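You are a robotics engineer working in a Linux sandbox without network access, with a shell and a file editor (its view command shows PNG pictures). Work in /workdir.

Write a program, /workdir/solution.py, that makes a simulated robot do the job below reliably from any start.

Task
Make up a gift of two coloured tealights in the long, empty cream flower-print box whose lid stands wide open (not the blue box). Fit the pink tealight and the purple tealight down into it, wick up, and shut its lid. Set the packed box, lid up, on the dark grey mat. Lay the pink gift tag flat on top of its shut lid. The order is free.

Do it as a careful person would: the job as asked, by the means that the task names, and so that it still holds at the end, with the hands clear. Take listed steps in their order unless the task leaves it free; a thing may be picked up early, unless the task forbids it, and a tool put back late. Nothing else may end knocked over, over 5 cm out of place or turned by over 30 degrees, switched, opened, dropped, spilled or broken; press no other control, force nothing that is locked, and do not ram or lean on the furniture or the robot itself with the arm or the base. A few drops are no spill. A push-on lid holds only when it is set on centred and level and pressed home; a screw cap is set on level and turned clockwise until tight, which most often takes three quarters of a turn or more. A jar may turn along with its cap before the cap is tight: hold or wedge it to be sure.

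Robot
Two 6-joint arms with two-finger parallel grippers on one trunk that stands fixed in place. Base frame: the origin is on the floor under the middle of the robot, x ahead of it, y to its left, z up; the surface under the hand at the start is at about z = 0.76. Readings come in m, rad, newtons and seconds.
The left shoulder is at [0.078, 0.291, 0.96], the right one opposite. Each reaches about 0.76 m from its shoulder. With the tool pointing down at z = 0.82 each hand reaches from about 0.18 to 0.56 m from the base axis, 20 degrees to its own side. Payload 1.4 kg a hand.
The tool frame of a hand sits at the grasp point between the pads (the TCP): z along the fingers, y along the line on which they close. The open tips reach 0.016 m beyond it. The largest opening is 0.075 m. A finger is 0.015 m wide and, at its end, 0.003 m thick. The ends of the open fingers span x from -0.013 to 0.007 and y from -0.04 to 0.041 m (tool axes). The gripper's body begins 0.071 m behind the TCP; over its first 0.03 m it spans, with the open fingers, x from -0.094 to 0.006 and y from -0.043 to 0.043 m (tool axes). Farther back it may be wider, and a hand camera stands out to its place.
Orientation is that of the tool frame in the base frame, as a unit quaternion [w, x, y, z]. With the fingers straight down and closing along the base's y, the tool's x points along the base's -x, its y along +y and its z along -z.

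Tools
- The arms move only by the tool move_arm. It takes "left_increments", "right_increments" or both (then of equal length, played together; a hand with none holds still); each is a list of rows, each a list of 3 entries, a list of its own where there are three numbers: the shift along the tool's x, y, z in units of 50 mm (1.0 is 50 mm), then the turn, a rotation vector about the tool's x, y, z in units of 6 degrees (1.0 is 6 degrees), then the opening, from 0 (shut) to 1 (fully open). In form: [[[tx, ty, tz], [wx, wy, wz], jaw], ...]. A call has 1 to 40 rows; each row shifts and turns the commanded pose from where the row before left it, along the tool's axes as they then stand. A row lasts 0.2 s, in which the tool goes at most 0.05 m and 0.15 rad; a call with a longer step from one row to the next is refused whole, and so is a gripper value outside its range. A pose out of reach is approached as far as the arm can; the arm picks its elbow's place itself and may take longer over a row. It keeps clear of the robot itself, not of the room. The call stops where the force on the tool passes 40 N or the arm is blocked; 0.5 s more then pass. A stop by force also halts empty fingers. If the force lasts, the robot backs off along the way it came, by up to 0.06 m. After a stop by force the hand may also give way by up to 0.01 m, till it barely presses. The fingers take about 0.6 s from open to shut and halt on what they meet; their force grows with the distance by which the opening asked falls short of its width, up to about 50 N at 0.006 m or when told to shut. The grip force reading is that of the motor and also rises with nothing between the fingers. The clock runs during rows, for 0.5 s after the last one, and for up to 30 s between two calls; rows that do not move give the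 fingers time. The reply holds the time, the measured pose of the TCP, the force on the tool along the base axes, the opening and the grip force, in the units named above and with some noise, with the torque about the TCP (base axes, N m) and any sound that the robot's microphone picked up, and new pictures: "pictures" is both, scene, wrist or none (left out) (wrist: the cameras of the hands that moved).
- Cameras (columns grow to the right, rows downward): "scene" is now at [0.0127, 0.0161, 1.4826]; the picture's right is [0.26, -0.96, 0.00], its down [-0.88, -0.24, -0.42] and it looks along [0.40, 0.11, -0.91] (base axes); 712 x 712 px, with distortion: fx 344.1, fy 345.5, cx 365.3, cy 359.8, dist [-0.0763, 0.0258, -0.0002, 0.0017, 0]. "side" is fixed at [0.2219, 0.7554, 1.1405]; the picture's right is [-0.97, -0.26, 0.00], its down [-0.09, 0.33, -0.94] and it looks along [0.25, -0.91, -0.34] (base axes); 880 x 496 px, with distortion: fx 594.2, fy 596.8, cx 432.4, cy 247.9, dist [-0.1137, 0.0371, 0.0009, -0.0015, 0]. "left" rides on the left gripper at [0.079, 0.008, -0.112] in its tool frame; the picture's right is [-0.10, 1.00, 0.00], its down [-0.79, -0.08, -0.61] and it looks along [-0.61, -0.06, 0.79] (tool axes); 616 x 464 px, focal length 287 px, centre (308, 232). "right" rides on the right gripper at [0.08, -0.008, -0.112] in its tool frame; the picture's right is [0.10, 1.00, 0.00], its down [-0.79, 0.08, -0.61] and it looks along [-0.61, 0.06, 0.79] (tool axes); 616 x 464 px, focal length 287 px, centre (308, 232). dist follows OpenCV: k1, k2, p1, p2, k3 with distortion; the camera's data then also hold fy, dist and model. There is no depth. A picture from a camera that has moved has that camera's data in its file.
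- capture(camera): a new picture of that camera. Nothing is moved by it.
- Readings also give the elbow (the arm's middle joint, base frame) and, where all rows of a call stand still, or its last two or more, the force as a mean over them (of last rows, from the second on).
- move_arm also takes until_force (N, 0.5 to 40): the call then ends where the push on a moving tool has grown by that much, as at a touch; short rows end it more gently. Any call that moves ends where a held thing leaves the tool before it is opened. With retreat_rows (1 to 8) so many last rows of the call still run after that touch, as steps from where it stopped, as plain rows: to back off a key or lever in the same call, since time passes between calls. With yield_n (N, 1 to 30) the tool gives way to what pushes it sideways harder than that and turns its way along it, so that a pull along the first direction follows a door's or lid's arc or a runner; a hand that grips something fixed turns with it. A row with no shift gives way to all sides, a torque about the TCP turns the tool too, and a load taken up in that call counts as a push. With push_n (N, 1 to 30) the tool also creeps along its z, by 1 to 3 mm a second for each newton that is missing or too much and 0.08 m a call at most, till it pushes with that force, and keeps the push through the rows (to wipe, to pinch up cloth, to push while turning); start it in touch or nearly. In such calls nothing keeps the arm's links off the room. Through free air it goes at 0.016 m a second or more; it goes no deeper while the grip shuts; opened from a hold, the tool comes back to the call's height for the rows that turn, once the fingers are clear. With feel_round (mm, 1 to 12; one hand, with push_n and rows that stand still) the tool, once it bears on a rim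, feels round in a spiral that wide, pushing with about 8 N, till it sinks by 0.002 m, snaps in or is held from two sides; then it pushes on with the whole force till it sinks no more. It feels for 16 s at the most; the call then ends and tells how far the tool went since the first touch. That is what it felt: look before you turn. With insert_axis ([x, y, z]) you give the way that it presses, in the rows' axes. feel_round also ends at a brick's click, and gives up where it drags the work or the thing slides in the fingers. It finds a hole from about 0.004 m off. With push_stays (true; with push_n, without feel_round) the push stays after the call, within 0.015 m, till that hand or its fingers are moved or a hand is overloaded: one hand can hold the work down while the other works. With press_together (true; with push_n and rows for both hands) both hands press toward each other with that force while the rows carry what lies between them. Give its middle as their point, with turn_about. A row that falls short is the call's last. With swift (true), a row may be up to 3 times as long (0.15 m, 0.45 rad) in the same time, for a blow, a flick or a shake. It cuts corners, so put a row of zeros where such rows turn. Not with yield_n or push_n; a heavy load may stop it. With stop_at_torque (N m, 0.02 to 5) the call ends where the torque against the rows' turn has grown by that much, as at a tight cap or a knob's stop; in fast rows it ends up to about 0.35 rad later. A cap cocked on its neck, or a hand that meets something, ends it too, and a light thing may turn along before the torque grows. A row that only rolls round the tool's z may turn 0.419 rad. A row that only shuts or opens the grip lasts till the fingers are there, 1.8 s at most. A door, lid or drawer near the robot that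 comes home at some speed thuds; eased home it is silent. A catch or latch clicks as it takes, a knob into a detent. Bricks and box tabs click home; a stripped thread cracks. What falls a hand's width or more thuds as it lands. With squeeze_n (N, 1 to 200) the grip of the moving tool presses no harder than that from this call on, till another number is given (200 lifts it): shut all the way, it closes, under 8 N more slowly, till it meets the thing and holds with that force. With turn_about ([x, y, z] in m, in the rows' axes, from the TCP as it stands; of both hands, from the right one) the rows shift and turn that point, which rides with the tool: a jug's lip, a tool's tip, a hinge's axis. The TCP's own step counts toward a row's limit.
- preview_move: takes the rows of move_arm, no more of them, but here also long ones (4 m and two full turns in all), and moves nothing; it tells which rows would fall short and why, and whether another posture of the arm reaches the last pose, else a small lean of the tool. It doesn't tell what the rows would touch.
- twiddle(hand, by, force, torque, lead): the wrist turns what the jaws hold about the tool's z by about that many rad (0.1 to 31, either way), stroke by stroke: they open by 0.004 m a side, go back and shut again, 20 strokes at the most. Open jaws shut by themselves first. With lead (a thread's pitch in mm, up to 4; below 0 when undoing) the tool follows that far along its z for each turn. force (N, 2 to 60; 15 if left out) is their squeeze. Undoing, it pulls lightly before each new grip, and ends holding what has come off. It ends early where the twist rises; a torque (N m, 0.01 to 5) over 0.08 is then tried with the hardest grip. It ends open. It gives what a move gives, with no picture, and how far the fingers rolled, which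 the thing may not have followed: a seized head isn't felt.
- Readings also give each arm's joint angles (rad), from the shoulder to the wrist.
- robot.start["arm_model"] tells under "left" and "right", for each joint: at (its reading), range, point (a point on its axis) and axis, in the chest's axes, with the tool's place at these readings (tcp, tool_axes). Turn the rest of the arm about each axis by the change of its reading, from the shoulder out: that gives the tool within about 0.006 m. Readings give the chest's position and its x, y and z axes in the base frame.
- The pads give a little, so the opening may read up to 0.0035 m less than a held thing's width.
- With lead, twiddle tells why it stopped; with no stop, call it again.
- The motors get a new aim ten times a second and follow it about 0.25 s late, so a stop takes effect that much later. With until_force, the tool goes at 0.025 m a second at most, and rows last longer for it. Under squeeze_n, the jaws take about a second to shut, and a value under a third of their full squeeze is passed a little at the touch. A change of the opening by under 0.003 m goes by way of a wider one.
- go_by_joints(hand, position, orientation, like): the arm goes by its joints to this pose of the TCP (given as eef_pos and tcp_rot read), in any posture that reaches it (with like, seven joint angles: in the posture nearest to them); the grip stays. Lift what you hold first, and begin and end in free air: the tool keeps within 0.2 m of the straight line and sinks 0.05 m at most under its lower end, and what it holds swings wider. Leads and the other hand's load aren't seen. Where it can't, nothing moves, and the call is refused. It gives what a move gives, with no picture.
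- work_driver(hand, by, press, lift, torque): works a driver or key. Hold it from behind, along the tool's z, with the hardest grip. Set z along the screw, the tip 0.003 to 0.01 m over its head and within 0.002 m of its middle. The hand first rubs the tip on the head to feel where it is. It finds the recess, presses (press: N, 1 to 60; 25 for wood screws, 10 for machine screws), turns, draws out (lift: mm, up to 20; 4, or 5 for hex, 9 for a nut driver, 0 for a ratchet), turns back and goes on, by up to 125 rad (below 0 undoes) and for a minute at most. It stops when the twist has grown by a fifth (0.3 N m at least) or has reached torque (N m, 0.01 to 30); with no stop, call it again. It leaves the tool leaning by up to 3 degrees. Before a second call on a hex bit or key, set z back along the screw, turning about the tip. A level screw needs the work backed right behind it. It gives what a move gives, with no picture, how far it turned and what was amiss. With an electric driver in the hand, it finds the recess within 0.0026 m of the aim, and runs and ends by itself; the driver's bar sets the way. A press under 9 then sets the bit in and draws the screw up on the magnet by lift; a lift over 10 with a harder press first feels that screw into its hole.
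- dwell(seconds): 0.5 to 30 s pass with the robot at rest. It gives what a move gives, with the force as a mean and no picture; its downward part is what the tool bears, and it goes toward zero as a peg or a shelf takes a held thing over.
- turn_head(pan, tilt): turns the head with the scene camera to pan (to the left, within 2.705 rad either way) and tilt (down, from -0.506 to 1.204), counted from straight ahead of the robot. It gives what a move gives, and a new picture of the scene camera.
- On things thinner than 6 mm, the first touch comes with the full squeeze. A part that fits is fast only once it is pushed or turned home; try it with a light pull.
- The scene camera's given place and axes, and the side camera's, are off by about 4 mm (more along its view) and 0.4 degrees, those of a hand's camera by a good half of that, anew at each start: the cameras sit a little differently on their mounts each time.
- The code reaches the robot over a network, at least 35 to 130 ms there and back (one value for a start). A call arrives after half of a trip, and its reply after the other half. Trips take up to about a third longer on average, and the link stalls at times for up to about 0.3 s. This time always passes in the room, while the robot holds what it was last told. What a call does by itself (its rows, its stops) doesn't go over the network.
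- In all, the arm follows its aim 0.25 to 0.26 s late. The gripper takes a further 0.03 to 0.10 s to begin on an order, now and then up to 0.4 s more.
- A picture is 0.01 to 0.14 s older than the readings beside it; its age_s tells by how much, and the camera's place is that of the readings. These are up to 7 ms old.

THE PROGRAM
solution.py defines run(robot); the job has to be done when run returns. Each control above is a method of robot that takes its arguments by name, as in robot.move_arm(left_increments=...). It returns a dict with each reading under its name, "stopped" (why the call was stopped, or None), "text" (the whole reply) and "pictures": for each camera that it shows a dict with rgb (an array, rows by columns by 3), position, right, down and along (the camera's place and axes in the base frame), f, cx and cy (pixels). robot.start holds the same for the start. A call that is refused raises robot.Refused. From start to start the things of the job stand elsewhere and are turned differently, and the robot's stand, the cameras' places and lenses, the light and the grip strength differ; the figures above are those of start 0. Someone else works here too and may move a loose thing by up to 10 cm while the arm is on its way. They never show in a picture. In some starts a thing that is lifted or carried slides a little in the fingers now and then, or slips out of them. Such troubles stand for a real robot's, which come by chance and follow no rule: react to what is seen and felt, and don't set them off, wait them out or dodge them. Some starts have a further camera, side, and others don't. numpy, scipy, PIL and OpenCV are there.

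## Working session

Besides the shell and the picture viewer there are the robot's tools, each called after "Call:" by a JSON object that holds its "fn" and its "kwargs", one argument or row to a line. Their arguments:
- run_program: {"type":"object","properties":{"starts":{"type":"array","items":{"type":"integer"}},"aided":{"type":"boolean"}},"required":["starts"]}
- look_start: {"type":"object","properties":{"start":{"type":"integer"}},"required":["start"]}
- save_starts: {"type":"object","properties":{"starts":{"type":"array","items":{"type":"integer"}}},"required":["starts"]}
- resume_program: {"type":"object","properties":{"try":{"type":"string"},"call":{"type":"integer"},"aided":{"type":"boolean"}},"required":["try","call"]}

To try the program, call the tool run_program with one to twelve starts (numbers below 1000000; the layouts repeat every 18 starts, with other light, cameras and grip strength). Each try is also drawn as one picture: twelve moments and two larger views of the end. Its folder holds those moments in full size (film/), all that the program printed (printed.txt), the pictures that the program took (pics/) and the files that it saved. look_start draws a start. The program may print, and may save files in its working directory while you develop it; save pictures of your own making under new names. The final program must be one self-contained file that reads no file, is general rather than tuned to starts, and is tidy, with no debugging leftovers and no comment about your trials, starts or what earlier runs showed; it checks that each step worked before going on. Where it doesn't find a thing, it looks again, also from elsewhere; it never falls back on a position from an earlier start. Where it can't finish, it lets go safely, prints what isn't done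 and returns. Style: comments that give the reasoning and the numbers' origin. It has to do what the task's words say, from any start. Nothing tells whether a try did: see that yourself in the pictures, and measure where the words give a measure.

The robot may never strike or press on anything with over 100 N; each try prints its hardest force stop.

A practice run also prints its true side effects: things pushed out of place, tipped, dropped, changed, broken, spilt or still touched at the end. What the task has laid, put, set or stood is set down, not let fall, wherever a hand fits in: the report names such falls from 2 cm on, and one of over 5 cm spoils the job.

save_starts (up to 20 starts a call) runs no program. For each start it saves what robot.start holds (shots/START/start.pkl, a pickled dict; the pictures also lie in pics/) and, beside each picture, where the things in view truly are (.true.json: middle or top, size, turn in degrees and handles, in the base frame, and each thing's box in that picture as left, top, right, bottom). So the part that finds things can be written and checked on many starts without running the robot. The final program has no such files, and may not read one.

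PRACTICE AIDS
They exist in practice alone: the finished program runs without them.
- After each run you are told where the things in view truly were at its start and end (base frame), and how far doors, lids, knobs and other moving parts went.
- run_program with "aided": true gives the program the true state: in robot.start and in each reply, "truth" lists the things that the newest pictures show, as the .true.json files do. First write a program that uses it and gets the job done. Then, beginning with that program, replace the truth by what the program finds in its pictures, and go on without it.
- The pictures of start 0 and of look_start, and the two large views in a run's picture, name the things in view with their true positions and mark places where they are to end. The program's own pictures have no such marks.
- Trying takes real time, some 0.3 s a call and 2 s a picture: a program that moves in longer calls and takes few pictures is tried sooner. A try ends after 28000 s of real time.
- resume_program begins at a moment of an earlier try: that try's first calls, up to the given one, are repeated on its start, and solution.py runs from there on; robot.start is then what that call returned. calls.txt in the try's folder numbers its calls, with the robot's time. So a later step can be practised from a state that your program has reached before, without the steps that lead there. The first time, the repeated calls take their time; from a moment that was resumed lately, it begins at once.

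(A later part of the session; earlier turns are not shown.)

View /workdir/v/m.png

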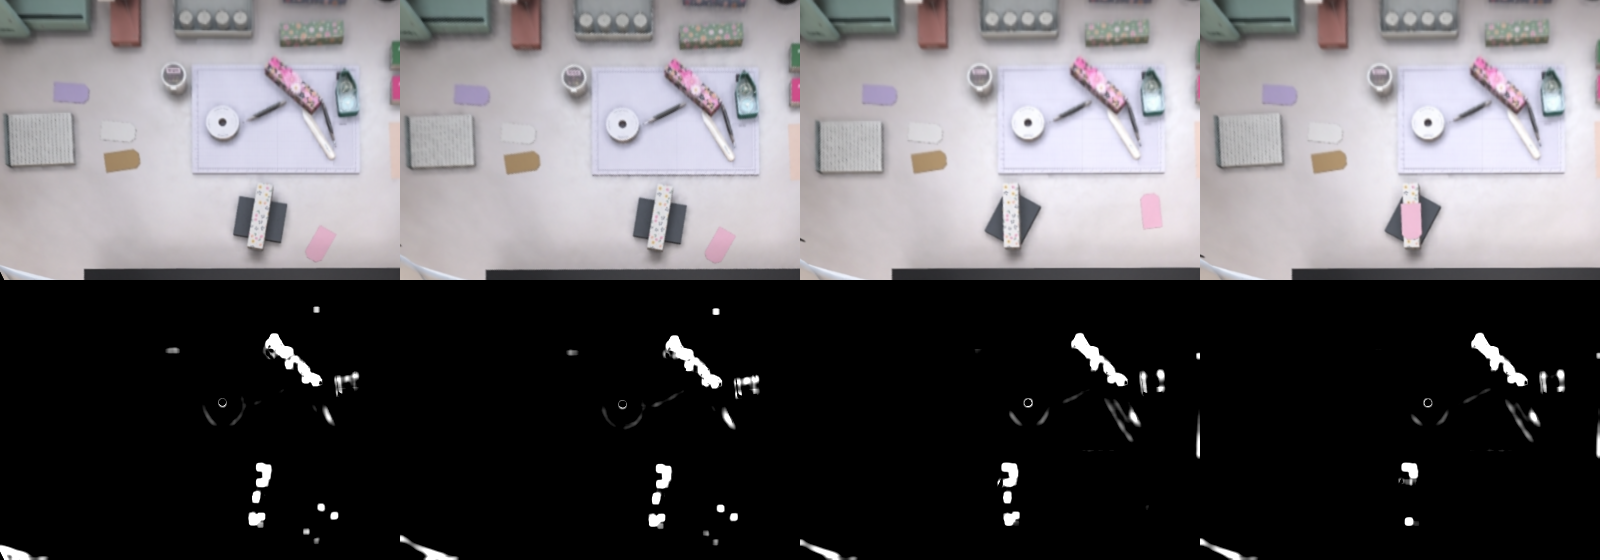

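```bash
cd /workdir && wc -l src/*.py && cat src/a_geometry.py
```

```text
  183 src/a_geometry.py
  551 src/b_vision.py
  249 src/c_motion.py
  485 src/d_job.py
 1468 total
"""Make up the gift: box on the mat, two tealights in it, lid shut, tag on top.

The order is free, so the open box goes to the mat first. There the hands can stand nearly
upright for the fine work, and the packed box need not be carried.

The arms' readings are some degrees off. One Kalman filter therefore estimates the arms' errors
together with the places of the things, from the things' edges in every picture. Each step looks
first, acts, and is judged by a new picture; what has slipped or was moved is sought again.

Lengths are in metres and angles in radians. A pose is a 4 x 4 matrix.
"""
import copy
import itertools
import math
from collections import namedtuple

import cv2
import numpy as np

DEG = math.pi / 180
X, Y, Z = np.eye(3)

# Heights and sizes of the things, measured on the desk.
TABLE = 0.760
PAD = 0.005                         # the grid pad's thickness
MAT = (0.125, 0.100, 0.009)
TAG = (0.090, 0.050, 0.001)
BOX = (0.162, 0.040, 0.019)
WALL = 0.001
LID_WIDTH, FLAP = 0.0395, 0.0085    # the tuck flap hangs square from the lid's free edge
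HINGE = np.array([0, -0.0195, 0.020])   # box axes: x along it, y to its front, z up from its foot
LID_OPEN, LID_STOP = 122 * DEG, 135 * DEG
SHUT_BOX = (0.162, 0.040, 0.0205)
LIGHT_RADIUS, LIGHT_HEIGHT = 0.018, 0.015
WAX_RADIUS = 0.0175
LIGHTS = ("pink", "purple")
THINGS = ("mat", "box", "tag") + LIGHTS

# The arms, from robot.start["arm_model"], in the form that has a closed inverse.
SIDES = {"left": 1, "right": -1}
SHOULDER_OUT, UPPER_ARM, WRIST_LINK = 0.020, 0.264, 0.074
FOREARM, FOREARM_BEND = math.hypot(0.060, 0.245), math.atan2(0.060, 0.245)
WRIST_TO_TCP = np.array([0.044, 0, 0.1663])
JOINT_LOW = np.array([-2.5, -1.536, 0.035, -1.536, -1.535, -2.059])
JOINT_HIGH = np.array([2.5, 2.059, 3.054, 1.536, 1.535, 2.059])
TIP = 0.016                         # the fingertips reach this far beyond the TCP
FULL_OPENING = 0.075
# Round one fingertip, in the tool's axes with y counted from the finger's inner face.
FINGER_CORNERS = ((0.0034, 0.0069, 0.002), (0.0054, 0.0027, TIP), (0.0054, 0, TIP), (-0.0054, 0, TIP),
                  (-0.0107, 0, 0.0105), (-0.0225, 0, -0.004))
# The robot keeps its hand off a chest plate and off the shoulders' posts. These balls (x, y, z in
# the tool's frame, radius) for camera, body and fingers match preview_move to within 0.017 m.
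CHEST_FRONT, CHEST_HEIGHT, CHEST_HALF_THICKNESS, POST_RADIUS = 0.138, 0.832, 0.011, 0.031
HAND_BALLS = np.array([(0.09, 0, -0.12, 0.036), (-0.046, 0.017, -0.078, 0.083), (-0.046, -0.017, -0.078, 0.083),
                       (-0.007, 0.033, -0.012, 0.046), (-0.007, -0.033, -0.012, 0.046)])


# ---------------------------------------------------------------------------------------------
# Geometry and kinematics
# ---------------------------------------------------------------------------------------------

def pose(shift=(0, 0, 0), turn=(0, 0, 0)):
    """The pose with this position and this rotation vector."""
    result = np.eye(4)
    result[:3, :3] = cv2.Rodrigues(np.array(turn, float))[0]
    result[:3, 3] = shift
    return result


def inverse(frame):
    result = np.eye(4)
    result[:3, :3] = frame[:3, :3].T
    result[:3, 3] = -frame[:3, 3] @ frame[:3, :3]
    return result


def apply(frame, points):
    return np.asarray(points, float) @ frame[:3, :3].T + frame[:3, 3]


def shifted(frame, shift):
    """The same axes, moved by a shift in the base frame."""
    result = frame.copy()
    result[:3, 3] += shift
    return result


def turn_of(frame):
    return cv2.Rodrigues(np.ascontiguousarray(frame[:3, :3]))[0].ravel()


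def yaw_of(frame):
    return math.atan2(frame[1, 0], frame[0, 0])


def tilt_of(frame):
    return math.acos(min(1.0, max(-1.0, frame[2, 2])))


def wrap(angle, period=2 * math.pi):
    return (angle + period / 2) % period - period / 2


def distance(a, b):
    """Between two poses, seen from above."""
    return math.hypot(*(a[:2, 3] - b[:2, 3]))


def between(start, end, step):
    """Poses on the straight way to end, at most step apart and turning by at most 3 steps each."""
    shift, turn = end[:3, 3] - start[:3, 3], turn_of(inverse(start) @ end)
    count = math.ceil(max(np.linalg.norm(shift) / step, np.linalg.norm(turn) / (3 * step), 1))
    return [shifted(start @ pose(turn=turn * t), shift * t) for t in np.arange(1, count + 1) / count]


def hand_pose(tip, yaw, lean):
    """The tool with its fingertips' middle at tip.

    At yaw 0 the jaws close along y and the camera is on the side of -x. With a positive lean
    the fingers point away from the camera's side.
    """
    return pose(tip, Z * yaw) @ pose(turn=Y * (math.pi - lean)) @ pose(-Z * TIP)


def shoulder(side):
    return np.array([0.06, 0.3 * SIDES[side], 0.96])


def forward(side, q):
    """The tool's pose at the joint angles swing, shoulder, elbow, pitch, side tilt and roll."""
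    slopes = np.array([q[1], q[1] + q[2] - FOREARM_BEND, q[1] + q[2] + q[3]])
    links = np.array([UPPER_ARM, FOREARM, WRIST_LINK])
    wrist = pose((SHOULDER_OUT + links @ np.sin(slopes), 0, links @ np.cos(slopes)), Y * slopes[2])
    hand = pose(turn=X * q[4]) @ pose(turn=Z * q[5]) @ pose(WRIST_TO_TCP)
    return pose(shoulder(side), Z * q[0]) @ wrist @ hand


def backward(side, tool):
    """The joint angles for a tool pose, and how much farther the arm could stretch."""
    wrist = apply(tool, -WRIST_TO_TCP) - shoulder(side)
    swing = math.atan2(wrist[1], wrist[0])
    axes = pose(turn=-Z * swing) @ tool
    slope = math.atan2(axes[0, 2], axes[2, 2]) % (2 * math.pi)
    out = math.hypot(wrist[0], wrist[1]) - SHOULDER_OUT - WRIST_LINK * math.sin(slope)
    up = wrist[2] - WRIST_LINK * math.cos(slope)
    span = math.hypot(out, up)
    cosine = (span ** 2 - UPPER_ARM ** 2 - FOREARM ** 2) / (2 * UPPER_ARM * FOREARM)
    bend = math.acos(min(1.0, max(-1.0, cosine)))
    lift = math.atan2(out, up) - math.atan2(FOREARM * math.sin(bend),
                                            UPPER_ARM + FOREARM * math.cos(bend))
    elbow = bend + FOREARM_BEND
    q = np.array([swing, lift, elbow, slope - lift - elbow,
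                  math.asin(min(1.0, max(-1.0, -axes[1, 2]))), math.atan2(axes[1, 0], axes[1, 1])])
    return q, UPPER_ARM + FOREARM - span


def body_gap(side, q):
    """How far the hand keeps from the robot's own chest and shoulder."""
    centres = apply(forward(side, q), HAND_BALLS[:, :3])
    plate = np.hypot(np.maximum(centres[:, 0] - CHEST_FRONT, 0),
                     np.maximum(np.abs(centres[:, 2] - CHEST_HEIGHT) - CHEST_HALF_THICKNESS, 0))
    post = np.hypot(*(centres - shoulder(side))[:, :2].T) - POST_RADIUS
    return (np.minimum(plate, post) - HAND_BALLS[:, 3]).min()


def hand_points(opening):
    """Points on the fingers' edges and under the camera, in the tool's frame.

    A finger is a wedge: its back flares by 0.85 and its thickness by 0.3 of the depth from its tip.
    """
    fingers = [(x, sign * (opening / 2 + y), TIP - depth)
               for depth in np.arange(0, 0.07, 0.004) for sign in (1, -1)
               for x in (0.0054, -0.0054 - 0.85 * depth) for y in (0, 0.0027 + 0.3 * depth)]
    camera = [(x, y, z) for x, z in ((0.06, -0.095), (0.08, -0.11), (0.105, -0.13)) for y in (-0.03, 0, 0.03)]
    return np.array(fingers + camera)


def read_pose(reply, side):
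    w, *axis = reply[side + "_tcp_rot"]
    size = np.linalg.norm(axis)
    return pose(reply[side + "_eef_pos"], np.array(axis) * 2 * math.atan2(size, w) / max(size, 1e-9))
```

```bash
cd /workdir && cat src/b_vision.py
```

```text
# ---------------------------------------------------------------------------------------------
# What the things look like. A thing's frame is at the middle of its foot.
# ---------------------------------------------------------------------------------------------

def lid_frame(angle):
    """In the box's frame. The lid lies along its own y; its flaps hang along -z."""
    return pose(HINGE, X * angle)


def outline(kind, eye, lid):
    """The straight edges of a thing as (from, to, on_lid).

    eye is the camera in the thing's frame. All but the box's edges run anticlockwise as seen
    from above, so that the thing lies to their left.
    """
    if kind in LIGHTS:
        angles = np.linspace(0, 2 * math.pi, 33)
        # Corners a little outside the circle put each chord's middle on it.
        radius = WAX_RADIUS / math.cos(math.pi / 32)
        ring = [(radius * math.cos(a), radius * math.sin(a), LIGHT_HEIGHT) for a in angles]
        return [(a, b, False) for a, b in zip(ring, ring[1:])]
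    rim = BOX[0] - WALL, BOX[1] - WALL, BOX[2]      # along the middle of the card
    length, width, height = {"mat": MAT, "tag": TAG, "box": rim if lid else SHUT_BOX}[kind]
    corners = np.array([(1, -1, 0), (1, 1, 0), (-1, 1, 0), (-1, -1, 0)]) * (length / 2, width / 2, 0)
    edges = []
    for a, b in zip(corners, np.roll(corners, -1, axis=0)):
        along = (b - a) / np.linalg.norm(b - a)
        side_seen = (eye - a) @ np.cross(along, Z) > 0
        if kind == "mat":                       # dark all over, so only its silhouette shows
            rise = 0.0004 if side_seen else height - 0.0004     # its edges are a little rounded
            edges.append((a + Z * rise, b + Z * rise, False))
        elif kind == "tag":                     # two of its corners are clipped by 12 mm
            edges.append((a + along * 0.013 + Z * height, b - along * 0.013 + Z * height, False))
        else:
            fold = lid > 0 and along[0] > 0.5
            if not (fold and side_seen):        # from behind, the fold is too faint
                rise = Z * (HINGE[2] if fold else height)
                edges.append((a + rise, b + rise, False))
            if side_seen:
                out = np.cross(along, Z) * (BOX[1] - width) / 2
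                edges.append((a + out, b + out, False))
    if kind == "box" and lid:
        end = length / 2
        edges += [((-end, LID_WIDTH, 0), (end, LID_WIDTH, 0), True),
                  ((0.008 - end, LID_WIDTH - WALL, -FLAP), (end - 0.008, LID_WIDTH - WALL, -FLAP), True),
                  ((end, 0, 0), (end, LID_WIDTH, 0), True), ((-end, 0, 0), (-end, LID_WIDTH, 0), True)]
    return edges


def sample_edges(edges, spacing):
    """Points along edges, the edges' directions there, and which points ride on the lid."""
    points, directions, on_lid = [], [], []
    for a, b, moves in edges:
        a, b = np.array(a, float), np.array(b, float)
        length = np.linalg.norm(b - a)
        count = max(1, round(length / spacing))
        points += [a + (b - a) * (i + 0.5) / count for i in range(count)]
        directions += [(b - a) / length] * count
        on_lid += [moves] * count
    return np.array(points), np.array(directions), np.array(on_lid)


def with_lid(points, on_lid, angle):
    return np.where(on_lid[:, None], apply(lid_frame(angle), points), points)


def thing_points(kind, lid):
    """Points round a thing's foot and along its upper edges."""
    points, _, on_lid = sample_edges(outline(kind, Z, lid), 0.01)
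    return np.vstack([with_lid(points, on_lid, lid), points[~on_lid] * (1, 1, 0)])


def blocks(kind, lid):
    """A thing as solid blocks (frame, half sizes), for telling what hides what."""
    if kind in LIGHTS:      # three narrow blocks, turned against each other, stand for the disc
        half = (LIGHT_RADIUS, LIGHT_RADIUS / 2, LIGHT_HEIGHT / 2)
        return [(pose(Z * half[2], Z * a * DEG), half) for a in (0, 60, 120)]
    if kind != "box":       # the tag counts as 5 mm thick, so that it hides what it lies on
        half = np.array(MAT if kind == "mat" else (*TAG[:2], 0.005)) / 2
        return [(pose(Z * half[2]), half)]
    a, b, c, thin = (BOX[0] - WALL) / 2, (BOX[1] - WALL) / 2, BOX[2] / 2, 1e-4
    result = [(pose(), (a, b, thin)),
              (lid_frame(lid) @ pose(Y * LID_WIDTH / 2), (a, LID_WIDTH / 2, thin)),
              (lid_frame(lid) @ pose((0, LID_WIDTH - WALL, -FLAP / 2)), (a, thin, FLAP / 2))]
    for sign in (1, -1):
        result += [(pose((0, sign * b, c)), (a, thin, c)), (pose((sign * a, 0, c)), (thin, b, c)),
                   (lid_frame(lid) @ pose((sign * (a - WALL), 0.021, -FLAP / 2)), (thin, 0.016, FLAP / 2))]
    return result


def behind(frame, half, eye, points):
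    """Which points a block hides from the eye. A point on the block's near face is not hidden."""
    eye, points = apply(inverse(frame), eye), apply(inverse(frame), points)
    rays = points - eye + 1e-12
    crossings = np.stack([(-np.array(half) - eye) / rays, (np.array(half) - eye) / rays])
    enter, leave = crossings.min(axis=0).max(axis=1), crossings.max(axis=0).min(axis=1)
    return (enter < leave) & (enter > 0) & ((1 - enter) * np.linalg.norm(rays, axis=1) > 0.003)


def finger_outline(opening):
    """The silhouette of both fingertips in the tool's frame, as the hand's camera shows it."""
    edges = []
    for sign in (1, -1):
        corners = [(x, sign * (opening / 2 + y), z) for x, y, z in FINGER_CORNERS][::sign]
        edges += [(a, b, False) for a, b in zip(corners, corners[1:])]
    return edges


def ramp(value, zero, one):
    return np.clip((value - zero) / (one - zero), 0, 1)


class View:
    """One picture, with the arm's joint readings and opening if a hand's camera took it."""

    def __init__(self, camera, picture, q=None, opening=None):
        self.camera, self.q, self.opening = camera, q, opening
        self.given = np.eye(4)
        self.given[:3] = np.column_stack([picture[k] for k in ("right", "down", "along", "position")])
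        self.focal = np.array([picture["f"], picture.get("fy", picture["f"])])
        self.centre = np.array([picture["cx"], picture["cy"]]) - 0.5    # to pixel middles
        self.lens = picture.get("dist", np.zeros(5))
        self.rgb = cv2.GaussianBlur(np.asarray(picture["rgb"], np.float32), (0, 0), 0.7)
        self.clear = np.ones(self.rgb.shape[:2], np.float32)
        if q is not None:
            self.hide_gripper()
        self.weigh_colours()

    def hide_gripper(self):
        """The fingers and the body, traced in the hand's picture with a margin of some pixels."""
        half = self.opening / FULL_OPENING
        for sign in (1, -1):
            finger = [(76 * half - 18, 174), (76 * half + 22, 174), (160 * half + 110, 300),
                      (160 * half + 110, 464), (60 * half - 22, 464)]
            cv2.fillPoly(self.clear, [np.int32([(308 + sign * u, v) for u, v in finger])], 0)
        self.clear[310:, 80:540] = 0

    def weigh_colours(self):
        """Log brightness, redness and blueness against the white desk.

        That takes out each camera's exposure and cast. The desk is what is bright, and of that
        the less blue part, since the grid pad is lavender.
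        """
        logs = np.log(self.rgb + 6)
        planes = np.dstack([logs.mean(axis=2), logs[..., 0] - logs[..., 1], logs[..., 2] - logs[..., 1]])
        x, y = np.meshgrid(np.arange(0.15, 0.75, 0.008), np.arange(-0.55, 0.55, 0.008))
        pixels = self.project(self.given, np.column_stack([x.ravel(), y.ravel(), x.ravel() * 0 + TABLE]))
        desk = self.pick(planes, pixels)[self.pick(self.clear, pixels) > 0.99]
        if len(desk) < 50:
            desk = planes[::4, ::4].reshape(-1, 3)
        desk = desk[desk[:, 0] >= np.percentile(desk[:, 0], 55)]
        white = np.median(desk[:, 0]), np.median(desk[:, 1]), np.percentile(desk[:, 2], 35)
        self.bright, self.red, self.blue = np.moveaxis(planes - np.float32(white), 2, 0)

    def project(self, camera_pose, points):
        local = apply(inverse(camera_pose), points)
        flat = local[..., :2] / np.maximum(local[..., 2:], 1e-3)
        x, y = flat[..., 0], flat[..., 1]
        k1, k2, p1, p2, k3 = self.lens
        r2 = np.minimum(x * x + y * y, 4)       # the lens model holds only within the picture
        scale = 1 + r2 * (k1 + r2 * (k2 + r2 * k3)) + 2 * (p1 * y + p2 * x)
        return np.stack([x * scale + p2 * r2, y * scale + p1 * r2], axis=-1) * self.focal + self.centre

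    @staticmethod
    def pick(image, pixels):
        """The image's values at these pixels; 0 outside it."""
        grid = np.float32(np.clip(pixels, -9, 9999))
        values = cv2.remap(image, grid.reshape(-1, grid.shape[-2], 2), None, cv2.INTER_LINEAR)
        return values.reshape(grid.shape[:-1] + image.shape[2:])

    def likeness(self, kind):
        """From 0 to 1, how well each pixel has the thing's colour.

        Measured (bright, red, blue): mat (-0.8, -0.06, 0.05), pink wax (0, 0.14, 0.08), tag
        (0, 0.19, 0.08), purple wax (-0.15, 0.03, 0.16), the box's flap (-0.16, 0.03, -0.04).
        Not wanted: grid pad (0, -0.02, 0.05), peach paper (-0.1, 0.09, -0.07), and the pink ink
        pad, which is far redder. Shade darkens the wax and deepens its colour.
        """
        bright, red, blue = self.bright, self.red, self.blue
        if kind == "mat":
            like = (ramp(bright, -0.4, -0.55) * ramp(bright, -1.6, -1.3) * ramp(blue - red, 0, 0.04)
                    * ramp(red, -0.25, -0.17))
        elif kind == "purple":
            like = ramp(blue, 0.07, 0.11) * ramp(red, -0.04, -0.01) * ramp(blue - red, 0.02, 0.06)
        elif kind == "box":
            like = (ramp(red - blue, 0.02, 0.06) * ramp(red - blue, 0.25, 0.18) * ramp(red, -0.03, 0)
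                    * ramp(bright, -0.65, -0.45))
        else:
            like = (ramp(red, 0.05, 0.09) * ramp(red, 0.45, 0.35) * ramp(blue, -0.03, 0.01)
                    * ramp(red - blue, -0.03, 0.01))
        return np.float32(like * (1 if kind == "mat" else ramp(bright, -1.3, -1.0)) * self.clear)

    def flowers(self, pixels, step):
        """From 0 to 1, how well a grid of pixels step apart shows small spots on bright card."""
        window = (2 * round(0.008 / step) + 1,) * 2         # a flower is up to 12 mm across
        bright, colour = self.pick(self.bright, pixels), self.pick(np.hypot(self.red, self.blue), pixels)
        ground = cv2.morphologyEx(bright, cv2.MORPH_CLOSE, np.ones(window))
        spots = cv2.morphologyEx(colour, cv2.MORPH_TOPHAT, np.ones(window)) * ramp(ground, -0.25, -0.15)
        return np.float32(ramp(cv2.blur(spots, window), 0.008, 0.02) * ramp(ground - bright, 0.6, 0.3)
                          * self.pick(self.clear, pixels))

    def bare(self, camera_pose, spot, size):
        """Whether the desk is plain white for size round a spot: no edge, no colour, no pad."""
        x, y = np.meshgrid(*[np.arange(-size, size, 0.003)] * 2)
        pixels = self.project(camera_pose, apply(spot, np.dstack([x, y, x * 0])))
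        bright, red, blue = (cv2.blur(self.pick(plane, pixels), (2, 2)) for plane in (self.bright, self.red, self.blue))
        plain = (bright > -0.4) & (np.hypot(*np.gradient(bright)) < 0.03) & (np.hypot(red, blue) < 0.045)
        return bool(plain[np.hypot(x, y) < size].all())

    def find_edges(self, kind, pixels, normals, reach):
        """How far along each normal the best edge lies, within reach pixels; NaN if there is none.

        The normals point into the thing, which is darker, redder or bluer than what is round it.
        The box is seen against all sorts of things, so there any change of colour counts.
        """
        steps = np.arange(-reach - 1, reach + 1.01, 0.25)
        lines = pixels[:, None] + steps[None, :, None] * normals[:, None]
        # Each picture is scaled so that a slope of 1 a pixel is well over its grain.
        if kind == "box":
            image = np.dstack([self.bright / 0.05, self.red / 0.04, self.blue / 0.04])
        elif kind in ("mat", "fingers"):
            image = self.rgb.mean(axis=2) / -10
        else:
            image = (self.blue if kind == "purple" else self.red) / 0.012
        sideways = normals[:, None, ::-1] * (1, -1)
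        profile = np.mean([self.pick(image, lines + sideways * k) for k in (-1.5, 0, 1.5)], axis=0)
        slope = profile[:, 4:] - profile[:, :-4]
        if kind == "box":
            slope = np.linalg.norm(slope, axis=2)
        peak = (slope[:, 1:-1] >= slope[:, :-2]) & (slope[:, 1:-1] > slope[:, 2:])
        steps, slope, rows = steps[3:-3], slope[:, 1:-1] * peak, np.arange(len(pixels))
        expected, width = np.zeros(len(pixels)), reach + 1
        if reach > 6:       # from afar, the whole outline first slides to where it meets most edges
            slides = np.array([s for s in itertools.product(range(-reach, reach + 1), repeat=2)
                               if math.hypot(*s) < reach - 1])
            meets = cv2.dilate(np.clip(slope, 0, 2), np.ones((1, 11)))      # within 1.25 pixels
            score = meets[rows, np.int32((slides @ normals.T - steps[0]) * 4)].mean(axis=1)
            slide = slides[(score * (1 - 0.2 * (slides ** 2).sum(axis=1) / reach ** 2)).argmax()]
            expected, width = normals @ slide, 4
        slope = slope * (np.abs(steps - expected[:, None]) < width)
        best = (slope * (1 - 0.5 * ((steps - expected[:, None]) / width) ** 2)).argmax(axis=1)
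        return np.where(slope[rows, best] > 1, steps[best], np.nan)


def search(view, camera_pose, kind, centre, reach, foot, lid, count=3):
    """The likeliest places (score, pose) of an upright thing within reach of centre.

    The picture is laid out flat at the heights of the thing's template points; the template is
    then tried at every cell and heading. Coloured things are that colour inside and not round
    about. The box is its long edges, and a flap of plain cream card, which no other box has.
    """
    step, margin = (0.0025 if reach > 0.2 else 0.0015), 0.11
    pad = round(margin / step)
    size = 2 * round(reach / step) + 1
    ticks = (np.arange(size + 2 * pad) - pad - size // 2) * step
    cells = np.dstack(np.meshgrid(centre[0] + ticks, centre[1] + ticks, indexing="ij"))
    like, layers = view.likeness(kind), {}

    def layer(height):
        if height not in layers:
            pixels = view.project(camera_pose, np.dstack([cells, np.full(cells.shape[:2], foot + height)]))
            grey = cv2.GaussianBlur(view.pick(view.bright, pixels), (0, 0), 0.6)
            seen = cv2.erode(view.pick(view.clear, pixels), np.ones((5, 5)))
            colour = view.flowers(pixels, step) if kind == "box" and not lid else view.pick(like, pixels)
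            layers[height] = colour, [g * seen for g in np.gradient(grey)]
        return layers[height]

    template = []       # point, what counts there (0: colour, 1: edge along x, 2: along y), weight
    if kind == "box" and lid:
        end, side, tip = BOX[0] / 2, BOX[1] / 2, apply(lid_frame(lid), Y * LID_WIDTH)
        flap = apply(lid_frame(lid), (0, LID_WIDTH, -FLAP))
        for x in np.linspace(-0.072, 0.072, 10):
            template += [(point + X * x, 1, 0.015) for point in (Y * side + Z * BOX[2], tip, flap)]
            template += [(X * x + HINGE, 1, 0.005), (X * x + (tip + flap) / 2, 0, 0.02)]
        for x in (-end, end):
            template += [((x, y, BOX[2]), 2, 0.03) for y in (-0.01, 0.002, 0.014)]
            template += [(X * x + (tip + flap) / 2, 2, 0.06), (X * x * 1.15 + (tip + flap) / 2, 0, -0.06)]
            template += [(point + X * x * 1.15, 1, -0.03) for point in (Y * side + Z * BOX[2], tip)]
        headings = np.arange(0, 360, 3) * DEG
    elif kind in LIGHTS:
        for a in np.arange(12) * 30 * DEG:
            template += [((r * math.cos(a), r * math.sin(a), LIGHT_HEIGHT), 0, weight / 12)
                         for r, weight in ((0.007, 0.4), (0.0135, 0.6), (0.025, -1.3))]
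        headings = [0.0]
    else:
        length, width, height = {"mat": MAT, "tag": TAG, "box": SHUT_BOX}[kind]
        for grow, weight in ((-0.016, 0.35), (-0.005, 0.65), (0.006, -1.0)):
            corners = np.array([(1, -1), (1, 1), (-1, 1), (-1, -1)]) * (length / 2 + grow, width / 2 + grow)
            corners = np.column_stack([corners, [height] * 4])
            ring = sample_edges([(a, b, False) for a, b in zip(corners, np.roll(corners, -1, axis=0))], 0.02)[0]
            template += [(point, 0, weight / len(ring)) for point in ring]
        headings = np.arange(0, 180, 4) * DEG

    best, best_heading = np.full((size, size), -1, np.float32), np.zeros((size, size))
    for heading in headings:
        cos, sin, maps = math.cos(heading), math.sin(heading), {}
        score = np.zeros((size, size), np.float32)
        for (x, y, z), what, weight in template:
            key = round(z, 3), what
            if key not in maps:
                colour, (gx, gy) = layer(key[0])
                if what:    # a clean edge changes by 0.08 a cell or more across and not along
                    across, along = np.abs(gy * cos - gx * sin), np.abs(gx * cos + gy * sin)
                    colour = np.clip((across - along if what == 1 else along - across) / 0.08, 0, 1)
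                maps[key] = colour
            i, j = pad + round((x * cos - y * sin) / step), pad + round((x * sin + y * cos) / step)
            score += weight * maps[key][i:i + size, j:j + size]
        best_heading[score > best] = heading
        best = np.maximum(best, score)
    found = []
    for _ in range(count):
        i, j = np.unravel_index(best.argmax(), best.shape)
        found.append((float(best[i, j]), pose((*cells[i + pad, j + pad], foot), Z * best_heading[i, j])))
        cv2.circle(best, (int(j), int(i)), round(0.008 / step if kind == "box" else 0.02 / step), -1, -1)
    return found


# ---------------------------------------------------------------------------------------------
# The filter: the arms' errors, the cameras' mounts and the things' poses in one state
# ---------------------------------------------------------------------------------------------

# Spreads before anything is seen. Arm: six joint offsets (the tool is "2 to 6 degrees" off), the
# shoulder's shift and tilt, the sag of three joints under the arm's weight, and a last shift and
# turn for the play in the gears, which holds only near one posture.
ARM_SPREAD = [0.03] * 6 + [0.006] * 3 + [0.015] * 2 + [0.012] * 3 + [0.0012] * 3 + [0.005] * 3
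PLAY = slice(14, 20)
HAND_MOUNT_SPREAD = [0.002, 0.002, 0.003] + [0.003] * 3
MOUNT_SPREAD = {"scene": [0.004, 0.004, 0.006] + [0.007] * 3,
                "left": HAND_MOUNT_SPREAD, "right": HAND_MOUNT_SPREAD}

Fit = namedtuple("Fit", "world support seen surprise")


class World:
    """What is believed. A thing's state is a small shift and turn from its anchor, and a lid angle."""

    def __init__(self):
        parts = {("arm", side): ARM_SPREAD for side in SIDES}
        parts.update({("mount", camera): spread for camera, spread in MOUNT_SPREAD.items()})
        parts.update({name: [0] * 7 for name in THINGS})
        parts["swell"] = [1]        # of a whole outline in one picture, in standard deviations
        self.index, start = {}, 0
        for key, spread in parts.items():
            self.index[key] = np.arange(start, start + len(spread))
            start += len(spread)
        self.state = np.zeros(start)
        self.state[self.index["box"][6]] = LID_OPEN     # it is exactly 0 once the lid has caught
        self.cov = np.diag(np.concatenate(list(parts.values())) ** 2)
        self.anchor = {}        # in the base frame; for a held thing in its holder's tool frame
        self.holder = {}
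        self.last_q = {}

    def fork(self):
        return copy.deepcopy(self)

    def part(self, key):
        return self.state[self.index[key]]

    def reset(self, key, values, spread):
        index = self.index[key]
        self.state[index] = values
        self.cov[index], self.cov[:, index] = 0, 0
        self.cov[index, index] = spread ** 2

    # ----- arms and cameras

    def joint_errors(self, side, q):
        """Offsets, and sag in proportion to each joint's lever (0.3 m counts as one)."""
        errors = self.part(("arm", side))
        hand = 0.17 * math.sin(q[1] + q[2] + q[3])
        forearm = hand + FOREARM * math.sin(q[1] + q[2] - FOREARM_BEND)
        levers = np.array([forearm + UPPER_ARM * math.sin(q[1]) - 0.35, forearm - 0.2, hand]) / 0.3
        return errors[:6] + np.concatenate([[0], errors[11:14] * levers, [0, 0]])

    def shoulder_error(self, side):
        errors = self.part(("arm", side))
        return pose(shoulder(side) + errors[6:9], (*errors[9:11], 0)) @ pose(-shoulder(side))

    def play(self, side):
        errors = self.part(("arm", side))[PLAY]
        return pose(errors[:3], errors[3:])

    def tool(self, side, q):
        """Where the tool truly is at these readings."""
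        return self.shoulder_error(side) @ forward(side, q + self.joint_errors(side, q)) @ self.play(side)

    def readings(self, side, tool):
        """The readings at which the tool truly has this pose, and the reach to spare."""
        q, spare = backward(side, inverse(self.shoulder_error(side)) @ tool @ inverse(self.play(side)))
        return q - self.joint_errors(side, q - self.joint_errors(side, q)), spare

    def camera(self, view):
        errors = self.part(("mount", view.camera))
        frame = view.given
        if view.q is not None:
            frame = self.tool(view.camera, view.q) @ inverse(forward(view.camera, view.q)) @ frame
        return frame @ pose(errors[:3], errors[3:])

    def note_posture(self, side, q):
        """The play is forgotten as the joints move on: most of it within half a radian."""
        keep = math.exp(-np.linalg.norm(q - self.last_q.get(side, q)) / 0.4)
        index = self.index["arm", side][PLAY]
        self.state[index] *= keep
        self.cov[index] *= keep
        self.cov[:, index] *= keep
        self.cov[index, index] += (1 - keep ** 2) * np.array(ARM_SPREAD[PLAY]) ** 2
        self.last_q[side] = q

    # ----- things

    def put(self, name, frame, spread, lid=None, holder=None):
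        """Believe a thing to be at frame, give or take spread (shift, turn and lid, in its axes)."""
        lid = self.lid if lid is None else lid
        free = [1] * 5 + [name not in LIGHTS, name == "box" and lid != 0]
        self.reset(name, [0] * 6 + [lid], np.array(spread) * free)
        self.anchor[name] = frame
        self.holder[name] = holder

    def forget(self, name):
        self.anchor.pop(name, None)
        self.holder.pop(name, None)

    @property
    def lid(self):
        return self.part("box")[6]

    def hold(self, name):
        """A thing's pose in the frame of its anchor's parent: the base, or the tool that holds it."""
        state = self.part(name)
        return self.anchor[name] @ pose(state[:3], state[3:6])

    def thing(self, name):
        side = self.holder[name]
        return self.hold(name) if side is None else self.tool(side, self.last_q[side]) @ self.hold(name)

    def gap(self, points, skip=None):
        """The least distance from these points to a thing that lies on the desk.

        An open lid gives way at a touch, so it counts as standing at its stop.
        """
        least, lid = 1.0, LID_STOP if self.lid > 100 * DEG else self.lid
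        for name in self.anchor:
            if name != skip and self.holder[name] is None:
                local = apply(inverse(self.thing(name)), points)
                if np.linalg.norm(local, axis=1).min() < 0.15:      # no thing is so large
                    for frame, half in blocks(name, lid):
                        outside = np.maximum(np.abs(apply(inverse(frame), local)) - half, 0)
                        least = min(least, np.linalg.norm(outside, axis=1).min())
        return least

    def hidden(self, view, points, name):
        """Which of these points of one thing lie outside the picture or behind something."""
        camera = self.camera(view)
        if name in LIGHTS and self.holder[name] == view.camera:
            return np.zeros(len(points), bool)      # it lies between the pads, as does the camera
        result = view.pick(view.clear, view.project(camera, points)) < 0.99
        result |= behind(pose(Z * CHEST_HEIGHT), (0.165, 0.39, 0.02), camera[:3, 3], points)
        for other in self.anchor:
            if other != name or name == "box":
                for frame, half in blocks(other, self.lid):
                    grown = np.array(half) + (0 if other == name else (0.002, 0.002, 0))
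                    result |= behind(self.thing(other) @ frame, grown, camera[:3, 3], points)
        return result

    def fit(self, view, name, reaches, start=None):
        """Pull a copy of the belief onto a thing's edges (an iterated Kalman update).

        reaches are the ever shorter distances, in pixels, within which edges are sought. start
        is another pose of the thing to begin from. The result tells the share of the expected
        edge points that were found, how many those were, and how far the belief had to bend
        (squared, in standard deviations).
        """
        world = self.fork()
        active = [self.index["swell"], self.index["mount", view.camera]]
        if name != "fingers":
            active.append(self.index[name])
            if view.q is not None and self.holder[name] is None:
                active.append(self.index["arm", view.camera])
        active = np.concatenate(active)
        active = active[self.cov[active, active] > 0]
        if start is not None:
            offset = inverse(self.anchor[name]) @ start
            world.state[self.index[name][:6]] = *offset[:3, 3], *turn_of(offset)

        def frame():
            return world.tool(view.camera, view.q) if name == "fingers" else world.thing(name)

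        def pixels(points, on_lid):
            local = with_lid(points + outward * world.part("swell"), on_lid, world.lid)
            return view.project(world.camera(view), apply(frame(), local))

        eye = apply(inverse(frame()), world.camera(view)[:3, 3])
        if name == "fingers":
            points, directions, on_lid = sample_edges(finger_outline(view.opening), 0.0015)
        else:
            points, directions, on_lid = sample_edges(outline(name, eye, world.lid), 0.004)
            seen = ~world.hidden(view, apply(frame(), with_lid(points, on_lid, world.lid)), name)
            points, directions, on_lid = points[seen], directions[seen], on_lid[seen]
        # Blur moves a coloured outline in or out by half a pixel; a tealight's rim, which may or
        # may not mirror the wax, by 0.4 mm more.
        pixel = np.linalg.norm(eye) / view.focal[0]
        swell = 0 if name in ("box", "fingers") else pixel / 2 + 0.0004 * (name in LIGHTS)
        outward = np.cross(directions, Z) * swell
        if len(points) < 10 or not reaches:
            return Fit(self, 0.0, len(points), 0.0)
        # Neighbouring points share their errors: all of them together count as some eight
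        # measurements of 0.35 pixels each.
        variance = 0.35 ** 2 * len(points) / 8
        prior = self.cov[np.ix_(active, active)]
        for reach in reaches:
            here = pixels(points, on_lid)
            tangents = pixels(points + directions * 1e-4, on_lid) - here
            normals = tangents[:, ::-1] * (1, -1) / np.linalg.norm(tangents, axis=1)[:, None]
            gaps = view.find_edges(name, here, normals, reach)
            found = np.isfinite(gaps)
            targets = here + normals * np.nan_to_num(gaps)[:, None]
            slopes = np.zeros((len(points), len(active)))
            for column, k in enumerate(active):
                world.state[k] += 1e-4
                slopes[:, column] = ((pixels(points, on_lid) - here) * normals).sum(axis=1) / 1e-4
                world.state[k] -= 1e-4
            aims = np.nan_to_num(gaps) + slopes @ (world.state - self.state)[active]
            misses = np.nan_to_num(gaps)
            for scale in (reach, reach / 2, reach / 3):     # stray edges lose their weight
                weights = found / variance / (1 + (misses / max(scale, 0.8)) ** 2) ** 2
                information = slopes.T @ (slopes * weights[:, None])
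                system = np.eye(len(active)) + information @ prior
                pull = np.linalg.solve(system, slopes.T @ (weights * aims))
                misses = aims - slopes @ prior @ pull
            world.state = self.state + self.cov[:, active] @ pull
            world.state[self.index["box"][6]] = min(world.lid, LID_STOP)
        world.cov = self.cov - self.cov[:, active] @ np.linalg.solve(system, information) @ self.cov[active]
        world.cov = (world.cov + world.cov.T) / 2
        misses = ((targets - pixels(points, on_lid)) * normals).sum(axis=1)
        met = found & (np.abs(misses) < max(1.3, 0.0013 / pixel))     # the card has two edges 1 mm apart
        world.reset("swell", 0, 1)
        return Fit(world, met.mean(), len(points), pull @ prior @ pull)

    def blur(self, view, name):
        """By how many pixels a thing's middle may be off in this view (one standard deviation)."""
        active = np.flatnonzero(self.cov.diagonal() > 0)

        def middle():
            return view.project(self.camera(view), self.thing(name)[:3, 3])

        here, slopes = middle(), np.zeros((2, len(self.state)))
        for k in active:
            self.state[k] += 1e-4
            slopes[:, k] = (middle() - here) / 1e-4
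            self.state[k] -= 1e-4
        return math.sqrt(np.trace(slopes @ self.cov @ slopes.T))
```

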